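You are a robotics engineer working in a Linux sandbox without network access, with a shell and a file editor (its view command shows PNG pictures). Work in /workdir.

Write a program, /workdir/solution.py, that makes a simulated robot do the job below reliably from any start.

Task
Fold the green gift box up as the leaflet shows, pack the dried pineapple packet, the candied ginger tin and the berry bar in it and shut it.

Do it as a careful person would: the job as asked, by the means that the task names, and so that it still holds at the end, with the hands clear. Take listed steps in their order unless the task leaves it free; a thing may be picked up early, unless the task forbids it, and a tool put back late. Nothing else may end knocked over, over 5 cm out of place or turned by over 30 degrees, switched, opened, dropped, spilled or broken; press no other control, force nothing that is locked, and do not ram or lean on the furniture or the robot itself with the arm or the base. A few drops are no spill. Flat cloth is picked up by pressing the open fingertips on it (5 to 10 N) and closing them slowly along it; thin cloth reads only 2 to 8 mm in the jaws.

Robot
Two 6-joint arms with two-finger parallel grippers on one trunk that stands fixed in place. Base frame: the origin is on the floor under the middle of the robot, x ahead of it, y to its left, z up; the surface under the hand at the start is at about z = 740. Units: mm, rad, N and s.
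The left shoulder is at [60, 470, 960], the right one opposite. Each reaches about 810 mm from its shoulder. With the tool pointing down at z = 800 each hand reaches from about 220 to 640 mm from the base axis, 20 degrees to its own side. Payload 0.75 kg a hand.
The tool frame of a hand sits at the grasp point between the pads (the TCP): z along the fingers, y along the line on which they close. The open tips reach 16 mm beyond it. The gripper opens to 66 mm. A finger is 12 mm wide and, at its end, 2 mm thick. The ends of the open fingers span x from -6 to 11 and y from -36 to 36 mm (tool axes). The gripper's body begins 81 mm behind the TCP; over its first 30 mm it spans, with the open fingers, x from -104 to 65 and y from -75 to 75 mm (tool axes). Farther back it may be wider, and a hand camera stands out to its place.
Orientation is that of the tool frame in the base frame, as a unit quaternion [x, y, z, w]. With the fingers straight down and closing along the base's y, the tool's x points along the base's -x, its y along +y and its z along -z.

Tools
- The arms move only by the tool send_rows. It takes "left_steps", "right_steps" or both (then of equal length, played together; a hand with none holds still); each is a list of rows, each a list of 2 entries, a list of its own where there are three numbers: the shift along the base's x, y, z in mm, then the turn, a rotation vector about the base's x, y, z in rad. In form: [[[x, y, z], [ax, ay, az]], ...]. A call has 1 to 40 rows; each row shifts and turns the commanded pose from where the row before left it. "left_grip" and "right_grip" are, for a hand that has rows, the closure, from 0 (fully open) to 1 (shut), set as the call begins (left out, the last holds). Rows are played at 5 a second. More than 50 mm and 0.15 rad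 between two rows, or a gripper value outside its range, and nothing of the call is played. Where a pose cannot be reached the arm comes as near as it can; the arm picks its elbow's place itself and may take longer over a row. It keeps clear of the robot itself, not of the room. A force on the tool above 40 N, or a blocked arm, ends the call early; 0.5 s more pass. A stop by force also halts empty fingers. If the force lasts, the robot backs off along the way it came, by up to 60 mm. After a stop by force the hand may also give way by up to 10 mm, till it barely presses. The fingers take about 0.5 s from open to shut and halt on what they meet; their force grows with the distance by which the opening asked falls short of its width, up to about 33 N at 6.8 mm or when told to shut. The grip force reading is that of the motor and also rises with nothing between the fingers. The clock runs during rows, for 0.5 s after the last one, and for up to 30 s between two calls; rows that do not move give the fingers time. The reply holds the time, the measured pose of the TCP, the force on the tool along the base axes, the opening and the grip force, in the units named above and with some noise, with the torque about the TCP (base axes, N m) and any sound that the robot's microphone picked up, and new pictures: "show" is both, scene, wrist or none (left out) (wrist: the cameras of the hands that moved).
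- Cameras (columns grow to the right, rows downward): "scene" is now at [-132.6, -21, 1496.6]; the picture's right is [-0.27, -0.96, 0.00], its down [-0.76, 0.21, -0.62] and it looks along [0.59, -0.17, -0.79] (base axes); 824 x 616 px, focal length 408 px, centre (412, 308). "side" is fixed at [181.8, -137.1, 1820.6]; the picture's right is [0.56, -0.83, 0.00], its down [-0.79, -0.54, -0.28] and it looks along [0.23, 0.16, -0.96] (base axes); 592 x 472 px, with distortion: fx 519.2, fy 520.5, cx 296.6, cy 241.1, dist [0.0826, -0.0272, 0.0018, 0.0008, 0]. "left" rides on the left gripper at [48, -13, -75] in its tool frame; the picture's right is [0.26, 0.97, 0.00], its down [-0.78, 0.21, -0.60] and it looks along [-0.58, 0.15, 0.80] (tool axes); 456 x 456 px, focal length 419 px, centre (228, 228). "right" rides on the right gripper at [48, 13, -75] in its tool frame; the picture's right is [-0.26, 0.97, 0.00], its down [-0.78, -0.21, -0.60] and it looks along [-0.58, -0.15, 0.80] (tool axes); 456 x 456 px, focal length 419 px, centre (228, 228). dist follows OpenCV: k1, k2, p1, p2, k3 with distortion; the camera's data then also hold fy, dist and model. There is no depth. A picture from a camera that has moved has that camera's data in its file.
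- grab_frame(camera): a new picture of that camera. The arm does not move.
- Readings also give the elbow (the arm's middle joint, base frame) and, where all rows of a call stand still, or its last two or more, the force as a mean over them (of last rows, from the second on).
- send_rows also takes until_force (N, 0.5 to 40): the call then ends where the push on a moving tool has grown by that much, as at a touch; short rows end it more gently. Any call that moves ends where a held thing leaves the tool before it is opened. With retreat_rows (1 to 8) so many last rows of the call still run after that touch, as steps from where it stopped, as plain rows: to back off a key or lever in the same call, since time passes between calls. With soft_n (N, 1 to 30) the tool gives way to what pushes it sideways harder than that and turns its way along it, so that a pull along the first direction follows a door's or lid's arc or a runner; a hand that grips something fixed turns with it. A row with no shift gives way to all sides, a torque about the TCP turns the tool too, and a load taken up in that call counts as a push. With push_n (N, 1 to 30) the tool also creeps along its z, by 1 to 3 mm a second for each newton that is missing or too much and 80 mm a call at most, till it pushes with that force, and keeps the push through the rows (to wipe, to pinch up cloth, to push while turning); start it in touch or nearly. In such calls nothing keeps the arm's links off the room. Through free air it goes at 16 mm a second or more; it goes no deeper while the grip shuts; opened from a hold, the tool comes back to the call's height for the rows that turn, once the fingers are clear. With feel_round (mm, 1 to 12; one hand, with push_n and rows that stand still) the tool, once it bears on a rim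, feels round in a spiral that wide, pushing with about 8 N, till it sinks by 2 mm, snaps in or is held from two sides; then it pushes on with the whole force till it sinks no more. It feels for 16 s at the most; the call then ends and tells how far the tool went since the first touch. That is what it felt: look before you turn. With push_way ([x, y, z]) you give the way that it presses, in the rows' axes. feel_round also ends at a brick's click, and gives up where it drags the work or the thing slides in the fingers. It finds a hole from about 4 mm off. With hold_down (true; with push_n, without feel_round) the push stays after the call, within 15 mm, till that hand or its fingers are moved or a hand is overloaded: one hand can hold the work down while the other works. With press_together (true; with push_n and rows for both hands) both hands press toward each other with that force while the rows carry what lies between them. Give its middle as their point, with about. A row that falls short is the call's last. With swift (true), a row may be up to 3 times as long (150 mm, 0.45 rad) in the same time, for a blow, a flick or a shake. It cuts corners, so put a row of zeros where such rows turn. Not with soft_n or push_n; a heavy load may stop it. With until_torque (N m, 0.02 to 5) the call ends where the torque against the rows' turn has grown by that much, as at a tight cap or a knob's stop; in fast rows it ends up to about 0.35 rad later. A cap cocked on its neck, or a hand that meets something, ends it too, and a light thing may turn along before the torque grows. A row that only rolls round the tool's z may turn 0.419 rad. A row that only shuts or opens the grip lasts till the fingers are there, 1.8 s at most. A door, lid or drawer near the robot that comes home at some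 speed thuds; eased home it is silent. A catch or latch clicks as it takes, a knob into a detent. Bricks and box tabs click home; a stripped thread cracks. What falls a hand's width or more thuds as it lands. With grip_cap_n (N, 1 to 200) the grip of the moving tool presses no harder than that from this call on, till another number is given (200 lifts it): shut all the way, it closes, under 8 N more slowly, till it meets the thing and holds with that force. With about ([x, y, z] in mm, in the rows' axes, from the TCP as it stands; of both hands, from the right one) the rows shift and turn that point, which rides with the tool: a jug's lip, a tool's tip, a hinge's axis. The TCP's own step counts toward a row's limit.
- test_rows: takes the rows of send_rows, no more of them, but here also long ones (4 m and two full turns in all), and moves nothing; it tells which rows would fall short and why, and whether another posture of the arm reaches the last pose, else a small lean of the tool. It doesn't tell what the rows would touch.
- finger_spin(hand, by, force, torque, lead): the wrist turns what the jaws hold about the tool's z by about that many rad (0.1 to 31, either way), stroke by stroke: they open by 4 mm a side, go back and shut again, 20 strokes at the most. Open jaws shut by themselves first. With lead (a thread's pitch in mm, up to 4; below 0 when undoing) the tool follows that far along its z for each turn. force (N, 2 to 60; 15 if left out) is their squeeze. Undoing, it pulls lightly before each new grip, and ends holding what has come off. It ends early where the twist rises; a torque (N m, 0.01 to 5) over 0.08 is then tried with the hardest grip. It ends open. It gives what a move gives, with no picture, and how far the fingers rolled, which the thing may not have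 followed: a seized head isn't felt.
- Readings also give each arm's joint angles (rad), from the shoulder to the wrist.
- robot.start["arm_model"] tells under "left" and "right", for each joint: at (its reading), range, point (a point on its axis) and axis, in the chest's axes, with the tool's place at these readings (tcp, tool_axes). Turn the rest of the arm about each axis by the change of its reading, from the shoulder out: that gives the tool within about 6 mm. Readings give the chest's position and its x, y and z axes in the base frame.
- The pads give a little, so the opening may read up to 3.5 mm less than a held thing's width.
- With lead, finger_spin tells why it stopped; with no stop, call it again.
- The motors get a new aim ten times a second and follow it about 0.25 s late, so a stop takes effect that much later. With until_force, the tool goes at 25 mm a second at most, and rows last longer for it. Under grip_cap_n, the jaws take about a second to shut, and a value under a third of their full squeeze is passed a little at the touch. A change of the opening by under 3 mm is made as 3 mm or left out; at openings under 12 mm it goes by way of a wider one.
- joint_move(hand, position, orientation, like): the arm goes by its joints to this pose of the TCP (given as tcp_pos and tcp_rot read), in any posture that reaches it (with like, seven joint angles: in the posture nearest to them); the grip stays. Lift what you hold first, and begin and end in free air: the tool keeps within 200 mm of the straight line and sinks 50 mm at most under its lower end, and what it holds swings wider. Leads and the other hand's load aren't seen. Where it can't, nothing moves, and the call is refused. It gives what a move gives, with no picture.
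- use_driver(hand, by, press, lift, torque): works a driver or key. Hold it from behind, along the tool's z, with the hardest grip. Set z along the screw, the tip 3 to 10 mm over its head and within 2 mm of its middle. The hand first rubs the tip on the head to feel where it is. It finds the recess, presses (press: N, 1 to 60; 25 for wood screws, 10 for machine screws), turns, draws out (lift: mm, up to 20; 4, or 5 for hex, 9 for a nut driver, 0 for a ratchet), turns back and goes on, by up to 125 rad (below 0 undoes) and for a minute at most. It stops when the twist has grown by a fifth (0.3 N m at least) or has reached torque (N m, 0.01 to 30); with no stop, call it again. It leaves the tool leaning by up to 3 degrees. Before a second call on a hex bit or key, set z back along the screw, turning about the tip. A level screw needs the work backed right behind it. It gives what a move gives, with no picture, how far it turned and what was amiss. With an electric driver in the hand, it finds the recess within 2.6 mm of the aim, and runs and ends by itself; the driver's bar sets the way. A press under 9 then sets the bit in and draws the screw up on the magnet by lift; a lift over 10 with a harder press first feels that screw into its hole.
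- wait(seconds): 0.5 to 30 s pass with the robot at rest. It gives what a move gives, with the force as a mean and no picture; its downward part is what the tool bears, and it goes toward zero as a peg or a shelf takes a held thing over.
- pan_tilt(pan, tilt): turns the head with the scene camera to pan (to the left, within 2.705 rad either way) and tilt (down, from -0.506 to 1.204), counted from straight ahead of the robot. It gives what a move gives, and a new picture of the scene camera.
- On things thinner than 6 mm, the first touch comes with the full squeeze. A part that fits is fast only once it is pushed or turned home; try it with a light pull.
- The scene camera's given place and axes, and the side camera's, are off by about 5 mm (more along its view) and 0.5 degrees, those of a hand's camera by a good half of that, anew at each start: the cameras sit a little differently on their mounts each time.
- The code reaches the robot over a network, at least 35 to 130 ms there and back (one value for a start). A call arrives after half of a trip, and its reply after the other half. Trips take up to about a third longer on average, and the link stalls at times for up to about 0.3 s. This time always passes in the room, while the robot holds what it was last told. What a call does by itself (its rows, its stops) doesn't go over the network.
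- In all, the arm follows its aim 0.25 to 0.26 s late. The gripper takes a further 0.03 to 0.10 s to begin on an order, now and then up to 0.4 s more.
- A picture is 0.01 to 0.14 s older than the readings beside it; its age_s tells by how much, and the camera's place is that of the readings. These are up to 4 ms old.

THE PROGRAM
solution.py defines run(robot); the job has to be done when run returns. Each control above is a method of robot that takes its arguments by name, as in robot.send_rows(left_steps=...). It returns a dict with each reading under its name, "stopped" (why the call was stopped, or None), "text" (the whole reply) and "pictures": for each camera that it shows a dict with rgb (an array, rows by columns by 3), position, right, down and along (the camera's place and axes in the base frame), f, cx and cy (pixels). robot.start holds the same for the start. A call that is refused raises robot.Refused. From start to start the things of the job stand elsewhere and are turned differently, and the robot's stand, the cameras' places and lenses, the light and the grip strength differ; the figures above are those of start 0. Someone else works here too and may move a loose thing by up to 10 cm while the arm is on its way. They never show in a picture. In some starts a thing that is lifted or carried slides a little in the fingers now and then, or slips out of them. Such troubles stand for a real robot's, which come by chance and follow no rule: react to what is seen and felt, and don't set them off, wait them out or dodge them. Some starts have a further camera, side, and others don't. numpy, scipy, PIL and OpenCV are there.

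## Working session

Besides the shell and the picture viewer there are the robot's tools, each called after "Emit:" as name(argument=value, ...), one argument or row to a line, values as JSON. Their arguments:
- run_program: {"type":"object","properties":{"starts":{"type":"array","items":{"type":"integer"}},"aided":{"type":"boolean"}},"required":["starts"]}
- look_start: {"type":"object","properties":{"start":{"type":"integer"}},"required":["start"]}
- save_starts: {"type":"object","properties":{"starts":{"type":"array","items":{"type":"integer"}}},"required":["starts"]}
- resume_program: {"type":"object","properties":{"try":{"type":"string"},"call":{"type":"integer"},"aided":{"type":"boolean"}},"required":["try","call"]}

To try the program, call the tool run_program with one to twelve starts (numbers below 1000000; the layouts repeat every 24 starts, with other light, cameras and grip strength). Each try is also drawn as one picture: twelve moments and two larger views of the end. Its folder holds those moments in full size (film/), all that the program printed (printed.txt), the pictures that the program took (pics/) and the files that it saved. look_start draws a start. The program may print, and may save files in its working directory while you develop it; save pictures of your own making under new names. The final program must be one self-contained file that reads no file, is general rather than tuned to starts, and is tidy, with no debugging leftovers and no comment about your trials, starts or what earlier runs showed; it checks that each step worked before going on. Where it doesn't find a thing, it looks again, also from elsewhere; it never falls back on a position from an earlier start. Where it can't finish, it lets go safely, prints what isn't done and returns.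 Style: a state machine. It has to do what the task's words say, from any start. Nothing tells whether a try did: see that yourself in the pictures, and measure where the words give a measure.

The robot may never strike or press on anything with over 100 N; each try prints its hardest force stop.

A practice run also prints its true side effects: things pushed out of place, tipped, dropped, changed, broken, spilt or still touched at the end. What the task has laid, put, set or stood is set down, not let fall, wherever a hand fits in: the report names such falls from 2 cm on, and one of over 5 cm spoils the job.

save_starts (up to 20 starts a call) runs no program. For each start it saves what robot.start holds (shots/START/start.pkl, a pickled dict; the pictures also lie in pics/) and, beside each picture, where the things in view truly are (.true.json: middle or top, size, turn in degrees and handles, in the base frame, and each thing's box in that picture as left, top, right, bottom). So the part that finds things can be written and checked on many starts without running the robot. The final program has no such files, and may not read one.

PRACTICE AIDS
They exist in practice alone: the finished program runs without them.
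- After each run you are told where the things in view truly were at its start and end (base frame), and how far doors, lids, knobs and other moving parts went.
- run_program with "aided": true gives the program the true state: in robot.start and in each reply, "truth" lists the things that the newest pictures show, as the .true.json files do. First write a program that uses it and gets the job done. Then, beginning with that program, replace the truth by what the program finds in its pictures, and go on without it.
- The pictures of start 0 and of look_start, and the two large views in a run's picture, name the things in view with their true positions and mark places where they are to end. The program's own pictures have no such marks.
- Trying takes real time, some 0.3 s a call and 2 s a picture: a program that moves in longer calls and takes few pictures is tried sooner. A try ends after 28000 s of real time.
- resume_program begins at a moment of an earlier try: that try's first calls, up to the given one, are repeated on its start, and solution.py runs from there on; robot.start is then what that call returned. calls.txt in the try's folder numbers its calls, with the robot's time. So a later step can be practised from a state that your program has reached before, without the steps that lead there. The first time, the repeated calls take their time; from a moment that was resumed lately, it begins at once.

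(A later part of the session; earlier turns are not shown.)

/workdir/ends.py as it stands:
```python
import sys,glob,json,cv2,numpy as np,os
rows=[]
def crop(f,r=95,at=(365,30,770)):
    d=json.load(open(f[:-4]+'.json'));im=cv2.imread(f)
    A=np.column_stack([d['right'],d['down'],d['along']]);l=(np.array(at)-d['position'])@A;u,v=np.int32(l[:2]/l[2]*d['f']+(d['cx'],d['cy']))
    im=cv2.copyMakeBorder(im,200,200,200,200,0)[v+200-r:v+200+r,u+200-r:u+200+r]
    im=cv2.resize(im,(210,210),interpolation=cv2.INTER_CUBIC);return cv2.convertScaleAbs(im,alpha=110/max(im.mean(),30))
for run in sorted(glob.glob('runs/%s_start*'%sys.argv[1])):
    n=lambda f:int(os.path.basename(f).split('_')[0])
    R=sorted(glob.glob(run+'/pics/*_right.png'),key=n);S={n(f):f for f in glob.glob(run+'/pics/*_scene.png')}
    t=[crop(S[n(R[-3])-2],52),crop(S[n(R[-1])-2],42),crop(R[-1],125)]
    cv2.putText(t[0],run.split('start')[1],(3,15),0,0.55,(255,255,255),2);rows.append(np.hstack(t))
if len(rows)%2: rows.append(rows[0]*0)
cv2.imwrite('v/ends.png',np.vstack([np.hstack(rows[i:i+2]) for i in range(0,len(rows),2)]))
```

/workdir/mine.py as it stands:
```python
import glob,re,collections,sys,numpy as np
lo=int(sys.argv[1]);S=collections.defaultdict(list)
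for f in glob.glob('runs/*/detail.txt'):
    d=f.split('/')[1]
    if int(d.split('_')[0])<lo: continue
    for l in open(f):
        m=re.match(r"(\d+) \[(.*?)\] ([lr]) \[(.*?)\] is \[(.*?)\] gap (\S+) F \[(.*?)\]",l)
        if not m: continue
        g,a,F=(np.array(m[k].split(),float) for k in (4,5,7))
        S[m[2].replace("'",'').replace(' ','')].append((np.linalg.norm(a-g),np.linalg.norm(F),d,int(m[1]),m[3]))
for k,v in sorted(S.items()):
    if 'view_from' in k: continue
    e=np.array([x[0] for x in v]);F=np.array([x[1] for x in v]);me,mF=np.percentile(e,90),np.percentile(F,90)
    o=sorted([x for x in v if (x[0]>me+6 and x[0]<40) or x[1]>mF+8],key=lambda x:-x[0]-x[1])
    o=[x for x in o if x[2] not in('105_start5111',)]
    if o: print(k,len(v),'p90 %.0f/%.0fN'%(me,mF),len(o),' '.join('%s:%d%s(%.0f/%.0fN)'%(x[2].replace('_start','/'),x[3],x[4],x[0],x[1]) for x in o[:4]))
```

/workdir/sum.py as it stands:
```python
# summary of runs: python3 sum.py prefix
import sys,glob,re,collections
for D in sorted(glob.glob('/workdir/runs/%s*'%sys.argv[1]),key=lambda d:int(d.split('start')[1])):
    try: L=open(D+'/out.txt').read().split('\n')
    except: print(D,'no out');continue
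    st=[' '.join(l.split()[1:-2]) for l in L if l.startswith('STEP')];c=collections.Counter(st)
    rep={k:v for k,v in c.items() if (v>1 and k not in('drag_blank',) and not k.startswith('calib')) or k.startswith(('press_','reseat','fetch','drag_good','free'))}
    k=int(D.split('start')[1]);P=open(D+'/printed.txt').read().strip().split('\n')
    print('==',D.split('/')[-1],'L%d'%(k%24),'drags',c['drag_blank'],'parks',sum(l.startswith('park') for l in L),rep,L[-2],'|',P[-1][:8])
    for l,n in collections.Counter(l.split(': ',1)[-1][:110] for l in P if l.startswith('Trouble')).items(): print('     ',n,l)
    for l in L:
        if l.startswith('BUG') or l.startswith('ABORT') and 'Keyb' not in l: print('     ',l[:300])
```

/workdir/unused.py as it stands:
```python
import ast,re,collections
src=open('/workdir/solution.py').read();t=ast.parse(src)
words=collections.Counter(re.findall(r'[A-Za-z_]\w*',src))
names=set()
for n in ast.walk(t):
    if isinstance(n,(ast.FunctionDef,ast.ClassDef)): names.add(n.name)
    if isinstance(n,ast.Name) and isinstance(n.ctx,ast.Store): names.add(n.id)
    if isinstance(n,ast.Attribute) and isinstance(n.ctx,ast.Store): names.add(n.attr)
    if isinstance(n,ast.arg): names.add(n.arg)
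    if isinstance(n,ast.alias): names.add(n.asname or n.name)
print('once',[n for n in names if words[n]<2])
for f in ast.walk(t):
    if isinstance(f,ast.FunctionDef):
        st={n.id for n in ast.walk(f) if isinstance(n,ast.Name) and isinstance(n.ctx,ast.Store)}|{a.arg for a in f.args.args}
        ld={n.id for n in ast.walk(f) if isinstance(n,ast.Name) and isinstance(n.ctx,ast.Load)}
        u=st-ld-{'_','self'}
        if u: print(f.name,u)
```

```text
truly, parts that move: green gift box right outer wall turns from 90 (shut) to 0 (open) degrees: -0 at the start, -1.5 to 90.5 on the way, 89.5 at the end; green gift box right front ear turns from 90 (shut) to 0 (open) degrees: -0 at the start, -16.5 to 150.3 on the way, 89.4 at the end; green gift box right wall top turns from 90 (shut) to 0 (open) degrees: -0 at the start, -0.5 to 101.7 on the way, 96.1 at the end; green gift box right inner wall turns from 90 (shut) to 0 (open) degrees: -0 at the start, -0.1 to 95.7 on the way, 83 at the end; green gift box front wall turns from 90 (shut) to 0 (open) degrees: 0 at the start, -0.2 to 148.6 on the way, 89.3 at the end; green gift box right back ear turns from 90 (shut) to 0 (open) degrees: 0 at the start, -13.1 to 153.9 on the way, 89.5 at the end; green gift box back wall turns from 90 (shut) to 0 (open) degrees: -0 at the start, -3.3 to 144.1 on the way, 90.9 at the end; green gift box right lid wing turns from 90 (shut) to 0 (open) degrees: 0 at the start, 0 to 148.6 on the way, 88.8 at the end
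Done: the box is folded, packed and shut

start 7031: the program ran to its end; ended at 1689 s after 691 calls; force stops 0; side effects: none; picture: runs/114_start7031/film.png
truly, at the start (base frame, mm): green gift box middle [491.0, -249.0, 741.0], turned -110.0 degrees; dried pineapple packet middle [401.0, 39.0, 753.0], turned -80.0 degrees; green gift box inside top [495.0, -250.0, 742.0], turned -110.0 degrees; candied ginger tin middle [615.0, 87.0, 753.0], turned -91.0 degrees; berry bar middle [494.0, 113.0, 750.0], turned -130.0 degrees; filler cap middle [380.0, 190.0, 749.0], turned -90.0 degrees; green gift box front wall middle [420.0, -223.0, 741.0], turned to 0.0 degrees (shut 90.0, open 0.0); green gift box right front ear middle [385.0, -323.0, 741.0], turned to -0.0 degrees (shut 90.0, open 0.0); chard marker middle [465.0, 225.0, 775.0], turned -90.0 degrees; green gift box right outer wall middle [453.0, -353.0, 741.0], turned to -0.0 degrees (shut 90.0, open 0.0); level float middle [375.0, 265.0, 781.0], turned -90.0 degrees; green gift box right wall top middle [444.0, -379.0, 741.0], turned to -0.0 degrees (shut 90.0, open 0.0); green gift box right inner wall middle [435.0, -404.0, 741.0], turned to -0.0 degrees (shut 90.0, open 0.0); kale marker middle [515.0, 225.0, 775.0], turned -90.0 degrees; green gift box left front ear middle [456.0, -124.0, 741.0], turned to -0.0 degrees (shut 90.0, open 0.0); green gift box back wall middle [562.0, -274.0, 741.0], turned to -0.0 degrees (shut 90.0, open 0.0)
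truly, at the end (base frame, mm): green gift box middle [367.0, 42.0, 741.0], turned -92.0 degrees; dried pineapple packet middle [366.0, 38.0, 755.0], turned 87.0 degrees; green gift box inside top [371.0, 42.0, 742.0], turned -92.0 degrees; candied ginger tin middle [364.0, -5.0, 755.0], turned -138.0 degrees; berry bar middle [366.0, 83.0, 752.0], turned -92.0 degrees; level float middle [375.0, 265.0, 781.0], turned -90.0 degrees; green gift box left wall top middle [370.0, 126.0, 791.0], turned to 92.2 degrees (shut 90.0, open 0.0); filler cap middle [381.0, 200.0, 749.0], turned -88.0 degrees; green gift box left front ear middle [340.0, 127.0, 765.0], turned to 89.4 degrees (shut 90.0, open 0.0); green gift box left outer wall middle [370.0, 128.0, 766.0], turned to 89.5 degrees (shut 90.0, open 0.0); green gift box left lid wing middle [369.0, 120.0, 771.0], turned to 88.8 degrees (shut 90.0, open 0.0); green gift box left inner wall middle [370.0, 123.0, 767.0], turned to 87.0 degrees (shut 90.0, open 0.0); chard marker middle [465.0, 225.0, 775.0], turned -90.0 degrees; green gift box left back ear middle [398.0, 125.0, 764.0], turned to 89.4 degrees (shut 90.0, open 0.0); green gift box lid middle [367.0, 42.0, 789.0], turned to 91.3 degrees (shut 90.0, open 0.0); kale marker middle [515.0, 225.0, 775.0], turned -90.0 degrees
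truly, parts that move: green gift box front wall turns from 90 (shut) to 0 (open) degrees: 0 at the start, 0 to 149 on the way, 89.3 at the end; green gift box right front ear turns from 90 (shut) to 0 (open) degrees: -0 at the start, -17.7 to 151.3 on the way, 89.4 at the end; green gift box right outer wall turns from 90 (shut) to 0 (open) degrees: -0 at the start, -2.4 to 90.5 on the way, 89.5 at the end; green gift box right wall top turns from 90 (shut) to 0 (open) degrees: -0 at the start, -0.4 to 103.1 on the way, 96.1 at the end; green gift box right inner wall turns from 90 (shut) to 0 (open) degrees: -0 at the start, -0 to 94.4 on the way, 83 at the end; green gift box left front ear turns from 90 (shut) to 0 (open) degrees: -0 at the start, -17.7 to 153.7 on the way, 89.4 at the end; green gift box back wall turns from 90 (shut) to 0 (open) degrees: -0 at the start, -3.4 to 140.8 on the way, 91 at the end; green gift box right back ear turns from 90 (shut) to 0 (open) degrees: 0 at the start, -6.5 to 152.5 on the way, 89.4 at the end
Done: the box is folded, packed and shut

start 7024: the program ran to its end; ended at 1826 s after 715 calls; force stops 0; side effects: none; picture: runs/114_start7024/film.png
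truly, at the start (base frame, mm): green gift box middle [403.0, -293.0, 741.0], turned -156.0 degrees; dried pineapple packet middle [581.0, -33.0, 753.0], turned 158.0 degrees; green gift box inside top [405.0, -297.0, 742.0], turned -156.0 degrees; candied ginger tin middle [366.0, -77.0, 753.0], turned 151.0 degrees; berry bar middle [503.0, 96.0, 750.0], turned 172.0 degrees; filler cap middle [330.0, 190.0, 749.0], turned -90.0 degrees; chard marker middle [415.0, 225.0, 775.0], turned -90.0 degrees; kale marker middle [465.0, 225.0, 775.0], turned -90.0 degrees; lamp post middle [581.0, 198.0, 835.0], turned -90.0 degrees; green gift box back wall middle [434.0, -363.0, 741.0], turned to -0.0 degrees (shut 90.0, open 0.0); green gift box right back ear middle [337.0, -404.0, 741.0], turned to 0.0 degrees (shut 90.0, open 0.0); level float middle [325.0, 265.0, 781.0], turned -90.0 degrees; basil marker middle [515.0, 225.0, 775.0], turned -90.0 degrees; green gift box right outer wall middle [302.0, -339.0, 741.0], turned to -0.0 degrees (shut 90.0, open 0.0); green gift box lid middle [465.0, -431.0, 741.0], turned to -0.0 degrees (shut 90.0, open 0.0); green gift box right lid wing middle [378.0, -472.0, 741.0], turned to 0.0 degrees (shut 90.0, open 0.0)
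truly, at the end (base frame, mm): green gift box middle [366.0, 32.0, 741.0], turned -90.0 degrees; dried pineapple packet middle [365.0, 27.0, 755.0], turned 90.0 degrees; green gift box inside top [370.0, 32.0, 742.0], turned -90.0 degrees; candied ginger tin middle [365.0, -15.0, 755.0], turned -89.0 degrees; berry bar middle [365.0, 68.0, 752.0], turned -89.0 degrees; level float middle [325.0, 265.0, 781.0], turned -90.0 degrees; chard marker middle [415.0, 225.0, 775.0], turned -90.0 degrees; green gift box left wall top middle [366.0, 116.0, 791.0], turned to 95.4 degrees (shut 90.0, open 0.0); filler cap middle [330.0, 190.0, 749.0], turned -90.0 degrees; kale marker middle [465.0, 225.0, 775.0], turned -90.0 degrees; green gift box left front ear middle [337.0, 116.0, 765.0], turned to 89.4 degrees (shut 90.0, open 0.0); green gift box left lid wing middle [365.0, 110.0, 771.0], turned to 88.8 degrees (shut 90.0, open 0.0); green gift box left outer wall middle [366.0, 118.0, 766.0], turned to 89.5 degrees (shut 90.0, open 0.0); green gift box left inner wall middle [366.0, 113.0, 766.0], turned to 83.7 degrees (shut 90.0, open 0.0); green gift box left back ear middle [394.0, 116.0, 764.0], turned to 89.5 degrees (shut 90.0, open 0.0); basil marker middle [515.0, 225.0, 775.0], turned -90.0 degrees
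truly, parts that move: green gift box back wall turns from 90 (shut) to 0 (open) degrees: -0 at the start, -3.3 to 141.6 on the way, 91.3 at the end; green gift box right back ear turns from 90 (shut) to 0 (open) degrees: 0 at the start, -8.1 to 153.4 on the way, 89.5 at the end; green gift box right outer wall turns from 90 (shut) to 0 (open) degrees: -0 at the start, -3 to 90.5 on the way, 89.5 at the end; green gift box lid turns from 90 (shut) to 0 (open) degrees: -0 at the start, -81.9 to 91.1 on the way, 91.1 at the end; green gift box right lid wing turns from 90 (shut) to 0 (open) degrees: 0 at the start, 0 to 147.4 on the way, 88.7 at the end; green gift box right front ear turns from 90 (shut) to 0 (open) degrees: -0 at the start, -17.1 to 151 on the way, 89.4 at the end; green gift box right wall top turns from 90 (shut) to 0 (open) degrees: -0 at the start, -0.5 to 103.1 on the way, 96.2 at the end; green gift box right inner wall turns from 90 (shut) to 0 (open) degrees: -0 at the start, -0.1 to 94.9 on the way, 82.9 at the end
Done: the box is folded, packed and shut

start 7025: the program ran to its end; ended at 1723 s after 696 calls; force stops 0; side effects: none; picture: runs/114_start7025/film.png
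truly, at the start (base frame, mm): green gift box middle [384.0, -245.0, 741.0], turned -60.0 degrees; dried pineapple packet middle [369.0, 37.0, 753.0], turned 116.0 degrees; green gift box inside top [388.0, -243.0, 742.0], turned -60.0 degrees; candied ginger tin middle [598.0, 69.0, 753.0], turned 172.0 degrees; berry bar middle [399.0, 133.0, 750.0], turned -82.0 degrees; green gift box right wall top middle [454.0, -364.0, 741.0], turned to -0.0 degrees (shut 90.0, open 0.0); green gift box right outer wall middle [440.0, -340.0, 741.0], turned to -0.0 degrees (shut 90.0, open 0.0); green gift box right inner wall middle [467.0, -387.0, 741.0], turned to -0.0 degrees (shut 90.0, open 0.0); green gift box right front ear middle [373.0, -373.0, 741.0], turned to -0.0 degrees (shut 90.0, open 0.0); green gift box right back ear middle [502.0, -298.0, 741.0], turned to 0.0 degrees (shut 90.0, open 0.0); green gift box front wall middle [319.0, -283.0, 741.0], turned to 0.0 degrees (shut 90.0, open 0.0); green gift box back wall middle [450.0, -206.0, 741.0], turned to -0.0 degrees (shut 90.0, open 0.0); green gift box right lid wing middle [564.0, -250.0, 741.0], turned to 0.0 degrees (shut 90.0, open 0.0); green gift box lid middle [515.0, -168.0, 741.0], turned to -0.0 degrees (shut 90.0, open 0.0); vent cap middle [470.0, -575.0, 750.0], turned -90.0 degrees; filler cap middle [330.0, 190.0, 749.0], turned -90.0 degrees
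truly, at the end (base frame, mm): green gift box middle [369.0, 29.0, 741.0], turned -90.0 degrees; dried pineapple packet middle [370.0, 25.0, 755.0], turned 91.0 degrees; green gift box inside top [373.0, 29.0, 742.0], turned -90.0 degrees; candied ginger tin middle [371.0, -16.0, 755.0], turned -38.0 degrees; berry bar middle [369.0, 70.0, 752.0], turned 92.0 degrees; level float middle [325.0, 265.0, 781.0], turned -90.0 degrees; chard marker middle [415.0, 225.0, 775.0], turned -90.0 degrees; filler cap middle [330.0, 190.0, 749.0], turned -90.0 degrees; green gift box left wall top middle [370.0, 113.0, 791.0], turned to 95.3 degrees (shut 90.0, open 0.0); green gift box left front ear middle [340.0, 113.0, 765.0], turned to 89.4 degrees (shut 90.0, open 0.0); kale marker middle [465.0, 225.0, 775.0], turned -90.0 degrees; green gift box left outer wall middle [370.0, 115.0, 766.0], turned to 89.5 degrees (shut 90.0, open 0.0); green gift box left lid wing middle [369.0, 107.0, 771.0], turned to 88.8 degrees (shut 90.0, open 0.0); green gift box left inner wall middle [370.0, 110.0, 766.0], turned to 83.8 degrees (shut 90.0, open 0.0); green gift box left back ear middle [398.0, 113.0, 764.0], turned to 89.5 degrees (shut 90.0, open 0.0); basil marker middle [515.0, 225.0, 775.0], turned -90.0 degrees
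truly, parts that move: green gift box right wall top turns from 90 (shut) to 0 (open) degrees: -0 at the start, -0.6 to 101.1 on the way, 95.9 at the end; green gift box right outer wall turns from 90 (shut) to 0 (open) degrees: -0 at the start, -1.5 to 90.5 on the way, 89.5 at the end; green gift box right inner wall turns from 90 (shut) to 0 (open) degrees: -0 at the start, -0 to 98.8 on the way, 83.2 at the end; green gift box right front ear turns from 90 (shut) to 0 (open) degrees: -0 at the start, -23.1 to 151.7 on the way, 89.4 at the end; green gift box right back ear turns from 90 (shut) to 0 (open) degrees: 0 at the start, -7.8 to 151.8 on the way, 89.5 at the end; green gift box front wall turns from 90 (shut) to 0 (open) degrees: 0 at the start, 0 to 151 on the way, 89.2 at the end; green gift box back wall turns from 90 (shut) to 0 (open) degrees: -0 at the start, -3.4 to 141.5 on the way, 91.3 at the end; green gift box right lid wing turns from 90 (shut) to 0 (open) degrees: 0 at the start, 0 to 145.8 on the way, 88.8 at the end
Done: the box is folded, packed and shut

start 7028: the program ran to its end; ended at 1716 s after 695 calls; force stops 0; side effects: none; picture: runs/114_start7028/film.png
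truly, at the start (base frame, mm): green gift box middle [336.0, -126.0, 741.0], turned -93.0 degrees; dried pineapple packet middle [341.0, 231.0, 753.0], turned -126.0 degrees; green gift box inside top [340.0, -126.0, 742.0], turned -93.0 degrees; candied ginger tin middle [494.0, 229.0, 753.0], turned 179.0 degrees; berry bar middle [639.0, 116.0, 750.0], turned 141.0 degrees; green gift box front wall middle [261.0, -122.0, 741.0], turned to -0.0 degrees (shut 90.0, open 0.0); green gift box back wall middle [412.0, -130.0, 741.0], turned to -0.0 degrees (shut 90.0, open 0.0); green gift box right outer wall middle [330.0, -237.0, 741.0], turned to -0.0 degrees (shut 90.0, open 0.0); green gift box left outer wall middle [342.0, -15.0, 741.0], turned to -0.0 degrees (shut 90.0, open 0.0); green gift box right front ear middle [256.0, -227.0, 741.0], turned to -0.0 degrees (shut 90.0, open 0.0); green gift box left front ear middle [268.0, -17.0, 741.0], turned to -0.0 degrees (shut 90.0, open 0.0); green gift box right back ear middle [405.0, -235.0, 741.0], turned to 0.0 degrees (shut 90.0, open 0.0); green gift box left back ear middle [416.0, -25.0, 741.0], turned to 0.0 degrees (shut 90.0, open 0.0); green gift box right wall top middle [329.0, -264.0, 741.0], turned to 0.0 degrees (shut 90.0, open 0.0); green gift box left wall top middle [344.0, 12.0, 741.0], turned to -0.0 degrees (shut 90.0, open 0.0); filler cap middle [330.0, 340.0, 749.0], turned -90.0 degrees
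truly, at the end (base frame, mm): green gift box middle [361.0, 32.0, 741.0], turned -89.0 degrees; dried pineapple packet middle [364.0, 26.0, 755.0], turned -89.0 degrees; green gift box inside top [365.0, 32.0, 742.0], turned -89.0 degrees; candied ginger tin middle [361.0, -16.0, 755.0], turned 90.0 degrees; berry bar middle [358.0, 75.0, 752.0], turned 90.0 degrees; filler cap middle [330.0, 340.0, 749.0], turned -90.0 degrees; green gift box left wall top middle [360.0, 116.0, 791.0], turned to 90.6 degrees (shut 90.0, open 0.0); chard marker middle [415.0, 375.0, 775.0], turned -90.0 degrees; green gift box left front ear middle [331.0, 116.0, 765.0], turned to 89.4 degrees (shut 90.0, open 0.0); green gift box left outer wall middle [360.0, 118.0, 766.0], turned to 89.5 degrees (shut 90.0, open 0.0); level float middle [325.0, 415.0, 781.0], turned -90.0 degrees; green gift box left lid wing middle [359.0, 110.0, 771.0], turned to 88.8 degrees (shut 90.0, open 0.0); green gift box left inner wall middle [360.0, 113.0, 767.0], turned to 88.5 degrees (shut 90.0, open 0.0); kale marker middle [465.0, 375.0, 775.0], turned -90.0 degrees; green gift box left back ear middle [389.0, 116.0, 764.0], turned to 89.4 degrees (shut 90.0, open 0.0); vent cap middle [470.0, -425.0, 750.0], turned -90.0 degrees
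truly, parts that move: green gift box front wall turns from 90 (shut) to 0 (open) degrees: -0 at the start, -0 to 150.5 on the way, 89.4 at the end; green gift box back wall turns from 90 (shut) to 0 (open) degrees: -0 at the start, -3.5 to 145.3 on the way, 90.9 at the end; green gift box right outer wall turns from 90 (shut) to 0 (open) degrees: -0 at the start, -4.2 to 90.5 on the way, 89.5 at the end; green gift box left outer wall turns from 90 (shut) to 0 (open) degrees: -0 at the start, -1.2 to 90.5 on the way, 89.5 at the end; green gift box right front ear turns from 90 (shut) to 0 (open) degrees: -0 at the start, -21.9 to 152.3 on the way, 89.4 at the end; green gift box left front ear turns from 90 (shut) to 0 (open) degrees: -0 at the start, -21.9 to 151.8 on the way, 89.4 at the end; green gift box right back ear turns from 90 (shut) to 0 (open) degrees: 0 at the start, -17.4 to 151.3 on the way, 89.4 at the end; green gift box left back ear turns from 90 (shut) to 0 (open) degrees: 0 at the start, -17.4 to 152.2 on the way, 89.4 at the end
Trouble while trying to pack the goods: the berry bar is not where it was
Done: the box is folded, packed and shut

start 7019: the program ran to its end; ended at 1750 s after 709 calls; force stops 0; side effects: none; picture: runs/114_start7019/film.png
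truly, at the start (base frame, mm): green gift box middle [385.0, -115.0, 741.0], turned -119.0 degrees; dried pineapple packet middle [349.0, 198.0, 753.0], turned -146.0 degrees; green gift box inside top [389.0, -117.0, 742.0], turned -119.0 degrees; candied ginger tin middle [528.0, 168.0, 753.0], turned 15.0 degrees; berry bar middle [344.0, 99.0, 750.0], turned -102.0 degrees; green gift box front wall middle [319.0, -78.0, 741.0], turned to 0.0 degrees (shut 90.0, open 0.0); green gift box right front ear middle [269.0, -171.0, 741.0], turned to -0.0 degrees (shut 90.0, open 0.0); green gift box left front ear middle [371.0, 13.0, 741.0], turned to -0.0 degrees (shut 90.0, open 0.0); green gift box right outer wall middle [332.0, -212.0, 741.0], turned to -0.0 degrees (shut 90.0, open 0.0); green gift box left outer wall middle [439.0, -18.0, 741.0], turned to -0.0 degrees (shut 90.0, open 0.0); green gift box back wall middle [452.0, -152.0, 741.0], turned to -0.0 degrees (shut 90.0, open 0.0); green gift box right wall top middle [319.0, -236.0, 741.0], turned to -0.0 degrees (shut 90.0, open 0.0); chard marker middle [415.0, 325.0, 775.0], turned -90.0 degrees; green gift box left wall top middle [452.0, 6.0, 741.0], turned to -0.0 degrees (shut 90.0, open 0.0); green gift box right back ear middle [400.0, -243.0, 741.0], turned to 0.0 degrees (shut 90.0, open 0.0); green gift box right inner wall middle [306.0, -259.0, 741.0], turned to -0.0 degrees (shut 90.0, open 0.0)
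truly, at the end (base frame, mm): green gift box middle [361.0, 30.0, 741.0], turned -90.0 degrees; dried pineapple packet middle [363.0, 28.0, 755.0], turned 90.0 degrees; green gift box inside top [365.0, 30.0, 742.0], turned -90.0 degrees; candied ginger tin middle [359.0, -17.0, 755.0], turned -71.0 degrees; berry bar middle [362.0, 71.0, 752.0], turned 92.0 degrees; filler cap middle [330.0, 290.0, 749.0], turned -90.0 degrees; chard marker middle [415.0, 325.0, 775.0], turned -90.0 degrees; level float middle [325.0, 365.0, 781.0], turned -90.0 degrees; green gift box left wall top middle [361.0, 114.0, 791.0], turned to 91.8 degrees (shut 90.0, open 0.0); green gift box left front ear middle [332.0, 114.0, 765.0], turned to 89.4 degrees (shut 90.0, open 0.0); kale marker middle [465.0, 325.0, 775.0], turned -90.0 degrees; green gift box left outer wall middle [361.0, 116.0, 766.0], turned to 89.5 degrees (shut 90.0, open 0.0); green gift box left lid wing middle [360.0, 108.0, 771.0], turned to 88.8 degrees (shut 90.0, open 0.0); green gift box left inner wall middle [361.0, 111.0, 767.0], turned to 87.4 degrees (shut 90.0, open 0.0); green gift box left back ear middle [390.0, 114.0, 764.0], turned to 89.5 degrees (shut 90.0, open 0.0); basil marker middle [515.0, 325.0, 775.0], turned -90.0 degrees
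truly, parts that move: green gift box front wall turns from 90 (shut) to 0 (open) degrees: 0 at the start, 0 to 151.8 on the way, 89.1 at the end; green gift box right front ear turns from 90 (shut) to 0 (open) degrees: -0 at the start, -25.6 to 151.1 on the way, 89.4 at the end; green gift box left front ear turns from 90 (shut) to 0 (open) degrees: -0 at the start, -25.6 to 150.8 on the way, 89.4 at the end; green gift box right outer wall turns from 90 (shut) to 0 (open) degrees: -0 at the start, -1.2 to 90.5 on the way, 89.5 at the end; green gift box left outer wall turns from 90 (shut) to 0 (open) degrees: -0 at the start, -0.4 to 90.5 on the way, 89.5 at the end; green gift box back wall turns from 90 (shut) to 0 (open) degrees: -0 at the start, -3.5 to 147.5 on the way, 91.3 at the end; green gift box right wall top turns from 90 (shut) to 0 (open) degrees: -0 at the start, -0.5 to 100.7 on the way, 96 at the end; green gift box left wall top turns from 90 (shut) to 0 (open) degrees: -0 at the start, -0.6 to 103 on the way, 91.8 at the end
Trouble while trying to pack the goods: the ginger tin is not where it was
Trouble while trying to pack the goods: a move fell short: stopped in row 5 (left hand): the held thing left the tool; the commanded pose is now the measured one
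Done: the box is folded, packed and shut

start 7018: the program ran to its end; ended at 1713 s after 696 calls; force stops 0; side effects: none; picture: runs/114_start7018/film.png
truly, at the start (base frame, mm): green gift box middle [291.0, -164.0, 741.0], turned -102.0 degrees; dried pineapple packet middle [307.0, 99.0, 753.0], turned 114.0 degrees; green gift box inside top [295.0, -165.0, 742.0], turned -102.0 degrees; candied ginger tin middle [546.0, 60.0, 753.0], turned 134.0 degrees; berry bar middle [436.0, 127.0, 750.0], turned -90.0 degrees; chard marker middle [365.0, 275.0, 775.0], turned -90.0 degrees; green gift box left inner wall middle [325.0, -3.0, 741.0], turned to -0.0 degrees (shut 90.0, open 0.0); filler cap middle [280.0, 240.0, 749.0], turned -90.0 degrees; lamp post middle [531.0, 248.0, 835.0], turned -90.0 degrees; kale marker middle [415.0, 275.0, 775.0], turned -90.0 degrees; green gift box left wall top middle [320.0, -29.0, 741.0], turned to -0.0 degrees (shut 90.0, open 0.0); basil marker middle [465.0, 275.0, 775.0], turned -90.0 degrees; green gift box left outer wall middle [314.0, -55.0, 741.0], turned to -0.0 degrees (shut 90.0, open 0.0); green gift box left front ear middle [240.0, -46.0, 741.0], turned to -0.0 degrees (shut 90.0, open 0.0); lamp post middle [531.0, 302.0, 835.0], turned -90.0 degrees; green gift box left back ear middle [385.0, -76.0, 741.0], turned to 0.0 degrees (shut 90.0, open 0.0)
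truly, at the end (base frame, mm): green gift box middle [361.0, 26.0, 741.0], turned -88.0 degrees; dried pineapple packet middle [363.0, 20.0, 755.0], turned 92.0 degrees; green gift box inside top [365.0, 26.0, 742.0], turned -88.0 degrees; candied ginger tin middle [365.0, -21.0, 755.0], turned -104.0 degrees; berry bar middle [362.0, 67.0, 752.0], turned 93.0 degrees; chard marker middle [365.0, 275.0, 775.0], turned -90.0 degrees; kale marker middle [415.0, 275.0, 775.0], turned -90.0 degrees; filler cap middle [280.0, 240.0, 749.0], turned -90.0 degrees; level float middle [275.0, 315.0, 781.0], turned -90.0 degrees; green gift box left wall top middle [358.0, 109.0, 791.0], turned to 92.7 degrees (shut 90.0, open 0.0); basil marker middle [465.0, 275.0, 775.0], turned -90.0 degrees; lamp post middle [531.0, 248.0, 835.0], turned -90.0 degrees; green gift box left front ear middle [329.0, 108.0, 765.0], turned to 89.4 degrees (shut 90.0, open 0.0); green gift box left outer wall middle [358.0, 112.0, 766.0], turned to 89.5 degrees (shut 90.0, open 0.0); green gift box left lid wing middle [358.0, 103.0, 771.0], turned to 88.8 degrees (shut 90.0, open 0.0); lamp post middle [531.0, 302.0, 835.0], turned -90.0 degrees
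truly, parts that move: green gift box left inner wall turns from 90 (shut) to 0 (open) degrees: -0 at the start, -0 to 108.1 on the way, 86.4 at the end; green gift box left wall top turns from 90 (shut) to 0 (open) degrees: -0 at the start, -0.5 to 103.3 on the way, 92.7 at the end; green gift box left outer wall turns from 90 (shut) to 0 (open) degrees: -0 at the start, -3.1 to 90.5 on the way, 89.5 at the end; green gift box left front ear turns from 90 (shut) to 0 (open) degrees: -0 at the start, -11.9 to 150.9 on the way, 89.4 at the end; green gift box left back ear turns from 90 (shut) to 0 (open) degrees: 0 at the start, 0 to 152.3 on the way, 89.4 at the end; green gift box back wall turns from 90 (shut) to 0 (open) degrees: -0 at the start, -3.4 to 134.1 on the way, 90.9 at the end; green gift box front wall turns from 90 (shut) to 0 (open) degrees: 0 at the start, 0 to 146.8 on the way, 89.4 at the end; green gift box right back ear turns from 90 (shut) to 0 (open) degrees: 0 at the start, -0.1 to 149.9 on the way, 89.5 at the end
Done: the box is folded, packed and shut

start 7010: the program ran to its end; ended at 1688 s after 682 calls; force stops 0; side effects: none; picture: runs/114_start7010/film.png
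truly, at the start (base frame, mm): green gift box middle [346.0, -117.0, 741.0], turned -50.0 degrees; dried pineapple packet middle [583.0, 198.0, 753.0], turned 57.0 degrees; green gift box inside top [349.0, -115.0, 742.0], turned -50.0 degrees; candied ginger tin middle [258.0, 305.0, 753.0], turned -146.0 degrees; berry bar middle [475.0, 267.0, 750.0], turned -52.0 degrees; lamp post middle [531.0, 398.0, 835.0], turned -90.0 degrees; lamp post middle [531.0, 452.0, 835.0], turned -90.0 degrees; kale marker middle [415.0, 425.0, 775.0], turned -90.0 degrees; basil marker middle [465.0, 425.0, 775.0], turned -90.0 degrees; chard marker middle [365.0, 425.0, 775.0], turned -90.0 degrees; green gift box back wall middle [404.0, -68.0, 741.0], turned to -0.0 degrees (shut 90.0, open 0.0); green gift box front wall middle [288.0, -166.0, 741.0], turned to 0.0 degrees (shut 90.0, open 0.0); parts holder middle [450.0, 425.0, 758.0], turned -90.0 degrees; green gift box left outer wall middle [274.0, -32.0, 741.0], turned to -0.0 degrees (shut 90.0, open 0.0); green gift box left back ear middle [335.0, 11.0, 741.0], turned to 0.0 degrees (shut 90.0, open 0.0); green gift box left front ear middle [221.0, -84.0, 741.0], turned to -0.0 degrees (shut 90.0, open 0.0)
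truly, at the end (base frame, mm): green gift box middle [366.0, 28.0, 741.0], turned -90.0 degrees; dried pineapple packet middle [371.0, 24.0, 755.0], turned 92.0 degrees; green gift box inside top [370.0, 28.0, 742.0], turned -90.0 degrees; candied ginger tin middle [367.0, -19.0, 755.0], turned 124.0 degrees; berry bar middle [368.0, 69.0, 752.0], turned -88.0 degrees; green gift box left wall top middle [365.0, 112.0, 791.0], turned to 89.7 degrees (shut 90.0, open 0.0); filler cap middle [280.0, 390.0, 749.0], turned -90.0 degrees; chard marker middle [365.0, 425.0, 775.0], turned -90.0 degrees; green gift box left front ear middle [336.0, 111.0, 765.0], turned to 89.4 degrees (shut 90.0, open 0.0); vent cap middle [420.0, -375.0, 750.0], turned -90.0 degrees; green gift box left outer wall middle [365.0, 114.0, 766.0], turned to 89.5 degrees (shut 90.0, open 0.0); green gift box left lid wing middle [365.0, 106.0, 771.0], turned to 88.8 degrees (shut 90.0, open 0.0); green gift box left inner wall middle [365.0, 109.0, 767.0], turned to 89.5 degrees (shut 90.0, open 0.0); kale marker middle [415.0, 425.0, 775.0], turned -90.0 degrees; green gift box left back ear middle [394.0, 112.0, 764.0], turned to 89.4 degrees (shut 90.0, open 0.0); lamp post middle [531.0, 398.0, 835.0], turned -90.0 degrees
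truly, parts that move: green gift box back wall turns from 90 (shut) to 0 (open) degrees: -0 at the start, -3.2 to 145.9 on the way, 90.9 at the end; green gift box front wall turns from 90 (shut) to 0 (open) degrees: 0 at the start, 0 to 149.5 on the way, 89.3 at the end; green gift box left outer wall turns from 90 (shut) to 0 (open) degrees: -0 at the start, -1.5 to 90.4 on the way, 89.5 at the end; green gift box left back ear turns from 90 (shut) to 0 (open) degrees: 0 at the start, -19.2 to 151.5 on the way, 89.4 at the end; green gift box left front ear turns from 90 (shut) to 0 (open) degrees: -0 at the start, -19.2 to 151.6 on the way, 89.4 at the end; green gift box left wall top turns from 90 (shut) to 0 (open) degrees: -0 at the start, -0.8 to 102.9 on the way, 89.7 at the end; green gift box right outer wall turns from 90 (shut) to 0 (open) degrees: -0 at the start, -1.8 to 90.5 on the way, 89.5 at the end; green gift box right front ear turns from 90 (shut) to 0 (open) degrees: -0 at the start, -19.2 to 151.3 on the way, 89.4 at the end
Done: the box is folded, packed and shut
```

```bash
cd /workdir; python3 sum.py 114 2>&1 | cut -c1-220 | head -70; echo; python3 mine.py 114 | cut -c1-200 | head -30; grep "LOOK" runs/114_start7030/out.txt | tail -3 | cut -c1-330; python3 ends.py 114
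```

```text
== 114_start6042 L18 drags 4 parks 2 {'scoop_wing': 2} END calls 727 real 1241 cpu 158 MB 262 | Done: th
== 114_start7010 L2 drags 3 parks 0 {'scoop_wing': 2} END calls 682 real 1151 cpu 135 MB 236 | Done: th
== 114_start7018 L10 drags 2 parks 3 {'scoop_wing': 2} END calls 696 real 1184 cpu 150 MB 265 | Done: th
== 114_start7019 L11 drags 2 parks 2 {'scoop_wing': 2, 'pack ginger tin': 2, 'free_hands': 2, 'pack berry bar': 2} END calls 709 real 1189 cpu 157 MB 285 | Done: th
      1 the ginger tin is not where it was
      1 a move fell short: stopped in row 5 (left hand): the held thing left the tool; the commanded pose is now the m
== 114_start7024 L16 drags 3 parks 2 {'fetch pineapple packet': 1, 'scoop_wing': 2} END calls 715 real 1255 cpu 159 MB 302 | Done: th
== 114_start7025 L17 drags 2 parks 2 {'scoop_wing': 2} END calls 696 real 1202 cpu 146 MB 261 | Done: th
== 114_start7026 L18 drags 4 parks 2 {'scoop_wing': 2} END calls 719 real 1221 cpu 153 MB 286 | Done: th
== 114_start7028 L20 drags 1 parks 0 {'scoop_wing': 2, 'pack berry bar': 3, 'fetch berry bar': 2, 'free_hands': 1} END calls 695 real 1185 cpu 155 MB 234 | Done: th
      1 the berry bar is not where it was
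== 114_start7030 L22 drags 6 parks 1 {'scoop_wing': 2, 'pack berry bar': 2, 'fetch berry bar': 1} END calls 723 real 1284 cpu 156 MB 264 | Done: th
== 114_start7031 L23 drags 4 parks 1 {'scoop_wing': 2} END calls 689 real 1182 cpu 144 MB 269 | Done: th

align_step,drag_blank,drag 108 p90 8/17N 1 114/7030:69r(14/17N)
set_down,reach,travel 19 p90 3/5N 1 114/7030:47l(16/1N)
LOOK [376.  27.] -93 F=92 B=88 Lid=-14 Tk=70 lFE=90 lBE=90 lW=83 lO=90 lT=90 lI=90 rFE=90 rBE=90 rW=86 rO=88 rT=90 rI=90  pin:[  6.   3. 755.  88.   0.] gin:[ 48.   2. 755. 169.   0.] ber:[-40.  -0. 752.  87.   0.]
LOOK [376.  30.] -93 F=88 B=90 Lid=92 Tk=90 lFE=90 lBE=90 lW=83 lO=89 lT=90 lI=90 rFE=90 rBE=90 rW=90 rO=87 rT=90 rI=90 ERR -2.0 1.3 0.1 lW=-6 pin:[  6.   3. 755.  88.   0.] gin:[ 48.   1. 755. 169.   0.] ber:[-40.   0. 752.  87.   0.]
LOOK [376.  30.] -93 F=88 B=90 Lid=92 Tk=91 lFE=90 lBE=90 lW=83 lO=89 lT=90 lI=90 rFE=90 rBE=90 rW=90 rO=87 rT=90 rI=90 ERR -1.9 1.2 0.1 lW=-6 pin:[  6.   3. 755.  88.   0.] gin:[ 48.   1. 755. 169.   0.] ber:[-40.  -0. 752.  87.   0.]
```

View /workdir/v/ends.png

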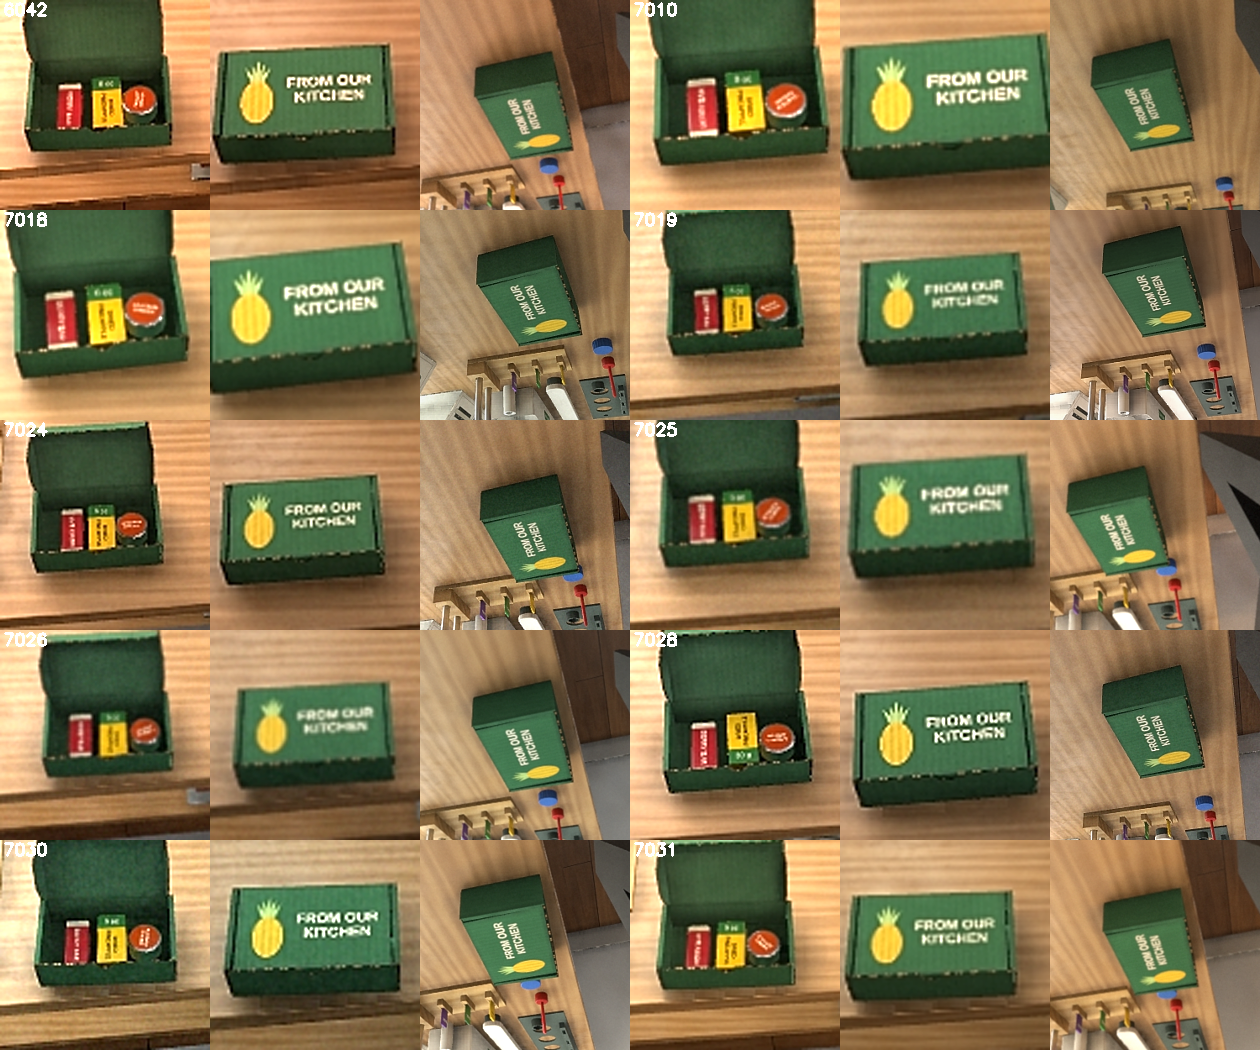

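```bash
cd /workdir && for s in 7028 7019; do echo == $s; grep -B1 -A4 "before pick" runs/114_start$s/out.txt | grep -A4 -B2 "before pick .* 0\.[0-3]" | cut -c1-150; done; echo; grep -h "before pick" runs/114_*/out.txt | awk '{for(i=1;i<=NF;i++) if($i ~ /^0\.[0-9]+$/){print $3, $i; break}}' | sort | awk '{a[$1]=a[$1]" "$2} END{for(k in a) print k, a[k]}'; grep -h "in hand" runs/114_*/out.txt | cut -c10-70 | sort | awk '{printf "%s | ", $0} NR%3==0{print ""}'; python3 fin.py && python3 unused.py; cp solution.py /tmp/solution_115.py; rm -rf /tmp/src_115; cp -r src /tmp/src_115; grep -n "truth\|open(\|trace\|pickle" solution.py
```

```text
== 7028
--
fetch berry bar [638.7  113.8    5.59] [308.   152.     0.52]
  before pick berry bar left 0.21 [-24.8   24.8    0.32] [ 0.   0.  11.7] [ 0.26  0.36 -0.9 ]
FAILED the berry bar is not where it was ['fetch', 'pick']
FAILED the berry bar is not where it was ['pack', 'wrapped', 'fetch', 'pick']
STEP free_hands call 469
  agreement [1.   1.   0.98]
--
fetch berry bar [586.2  143.8    5.59] [444.   152.     1.05]
  before pick berry bar left 0.62 [0.   0.8  0.05] [0. 0. 9.] [-0.26  0.2  -0.94]
  in hand berry bar 0.58 [-0.69 -2.8  -0.41] 31.1
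  agreement [1.   1.   0.98]
LOOK [387.   5.] -150 F=91 B=89 Lid=-81 lFE=90 lBE=90 lO=87 lT=90 lI=90 rFE=90 rBE=90 rW=54 rO=89 rT=90 rI=90  pin:[   4.    4.  755. -151.    0.] gin
  good berry bar [443.2 152. ] 242 true [ 442.31  151.7   750.   -118.      0.  ]
== 7019
--
  good ginger tin [544.8 170. ] 0 true [545.71 169.31 753.    15.     0.  ]
  before pick ginger tin left 0.17 [-4.  -8.8  0. ] [ 0.  0. 15.] [ 0.  0. -1.]
FAILED the ginger tin is not where it was ['pack', 'put_in', 'pick']
STEP free_hands call 473
  agreement [1.   1.   0.95]
LOOK [402.   5.] -151 F=92 B=90 Lid=-84 lFE=90 lBE=90 lO=88 lT=90 lI=90 rFE=90 rBE=90 rW=55 rO=90 rT=90 rI=90  pin:[  3.   2. 755.  30.   0.]
--
--
  good berry bar [316.5 217.3] 328 true [316.71 216.31 750.   150.     0.  ]
  before pick berry bar left 0.83 [-2.   -1.2   0.05] [ 0.  0. 11.] [ 0.  0. -1.]
   TEXT 514 stopped in row 5 (left hand): the held thing left the tool; the commanded pose is now the measured one
FAILED a move fell short: stopped in row 5 (left hand): the held thing left the tool; the commanded pose is now the measured one ['pack', 'put_in', 'p
STEP free_hands call 516
  agreement [1.   1.   0.95]
--
  good berry bar [310.76 220.75] 328 true [311.71 220.31 750.   149.     0.  ]
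  before pick berry bar left 0.8 [-0.8  -0.8   0.03] [ 0.  0. 11.] [ 0.  0. -1.]
  in hand berry bar 0.81 [-1.64  0.45  0.  ] 29.5
  agreement [1.   1.   0.95]
LOOK [401.   5.] -150 F=92 B=90 Lid=-84 lFE=90 lBE=90 lO=88 lT=90 lI=90 rFE=90 rBE=90 rW=55 rO=90 rT=90 rI=90  pin:[  3.   2. 755.  30.   0.] gin:[  4
  packed pineapple packet 0.85 [3.58 2.15] 0

berry  0.21 0.62 0.62 0.62 0.72 0.74 0.76 0.78 0.78 0.78 0.78 0.78 0.79 0.79 0.8 0.81 0.83
pineapple  0.64 0.68 0.73 0.74 0.78 0.79 0.79 0.79 0.81 0.82 0.82 0.83 0.83 0.84 0.84 0.84 0.86 0.86 0.87
ginger  0.17 0.77 0.77 0.77 0.77 0.78 0.79 0.79 0.79 0.8 0.8 0.8 0.8 0.8 0.81
 berry bar 0.52 [ 1.94  3.19 -0.53] 29.5 |  berry bar 0.55 [ 3.96 -2.99 -1.75] 31.2 |  berry bar 0.58 [-0.69 -2.8  -0.41] 31.1 | 
 berry bar 0.69 [-3.86  1.32  0.01] 29.5 |  berry bar 0.76 [ 2.73  0.71 -0.72] 29.6 |  berry bar 0.76 [0. 0. 0.] 29.6 | 
 berry bar 0.77 [ 0.68  0.39 -0.15] 29.7 |  berry bar 0.79 [ 1.09 -0.3   0.  ] 29.6 |  berry bar 0.79 [-0.6   1.04 -0.  ] 29.5 | 
 berry bar 0.8 [-0.7  -0.39 -0.01] 29.7 |  berry bar 0.8 [-3.13  1.43 -0.03] 29.6 |  berry bar 0.81 [-1.64  0.45  0.  ] 29.5 | 
 berry bar 0.82 [-0.67 -0.41  0.14] 29.9 |  berry bar 0.82 [-1.64  0.45 -0.01] 29.5 |  berry bar 0.82 [-2.47  1.79  0.01] 29.6 | 
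 ginger tin 0.48 [-0.37  0.69 -0.16] 42.1 |  ginger tin 0.56 [-0.95 -0.61 -0.42] 42.5 |  ginger tin 0.63 [-1.7   1.33 -0.  ] 43.6 | 
 ginger tin 0.65 [ 1.62  1.68 -0.  ] 43.5 |  ginger tin 0.65 [ 2.13  0.31 -0.  ] 43.2 |  ginger tin 0.65 [-3.42  0.38  0.  ] 43.3 | 
 ginger tin 0.69 [-3.34  1.76 -0.02] 43.6 |  ginger tin 0.7 [ 0.06  2.33 -0.01] 43.5 |  ginger tin 0.71 [-0.63  1.02 -0.01] 43.6 | 
 ginger tin 0.71 [-0.84  1.47  0.  ] 43.5 |  ginger tin 0.73 [ 0.4  -0.69 -0.  ] 43.7 |  ginger tin 0.73 [-2.09  0.25 -0.44] 43.6 | 
 ginger tin 0.74 [-1.17  0.8  -0.26] 43.2 |  ginger tin 0.75 [-0.69 -0.4   0.  ] 43.7 |  pineapple packet 0.61 [-3.09 -0.38  0.84] 35.5 | 
 pineapple packet 0.65 [0. 0. 0.] 35.3 |  pineapple packet 0.66 [ 2.49  0.74 -1.12] 35.4 |  pineapple packet 0.68 [ 1.55 -0.1  -0.88] 35.3 | 
 pineapple packet 0.68 [ 2.44  1.38 -0.01] 35.3 |  pineapple packet 0.68 [-1.93 -0.02 -0.52] 35.5 |  pineapple packet 0.69 [ 1.83  1.2  -0.81] 35.4 | 
 pineapple packet 0.69 [ 3.67  1.84 -1.64] 35.8 |  pineapple packet 0.69 [-1.6   0.01  0.  ] 35.5 |  pineapple packet 0.69 [-1.69  1.33  0.  ] 35.5 | 
 pineapple packet 0.71 [-1.79  0.81  0.39] 35.5 |  pineapple packet 0.73 [ 0.56  2.19 -0.12] 35.9 |  pineapple packet 0.73 [-0.7   2.83  0.01] 35.5 | 
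 pineapple packet 0.73 [-0.71  2.82 -0.01] 35.4 |  pineapple packet 0.73 [-0.8  1.2 -0. ] 35.4 |  pineapple packet 0.73 [-1.77  3.13 -0.  ] 35.4 | 
 pineapple packet 0.75 [-0.76  2.81  0.01] 35.4 |  pineapple packet 0.77 [-2.8   1.21  0.01] 35.3 |  pineapple packet 0.78 [0.28 1.1  0.  ] 35.6 | 
once []
add {'level'}
```

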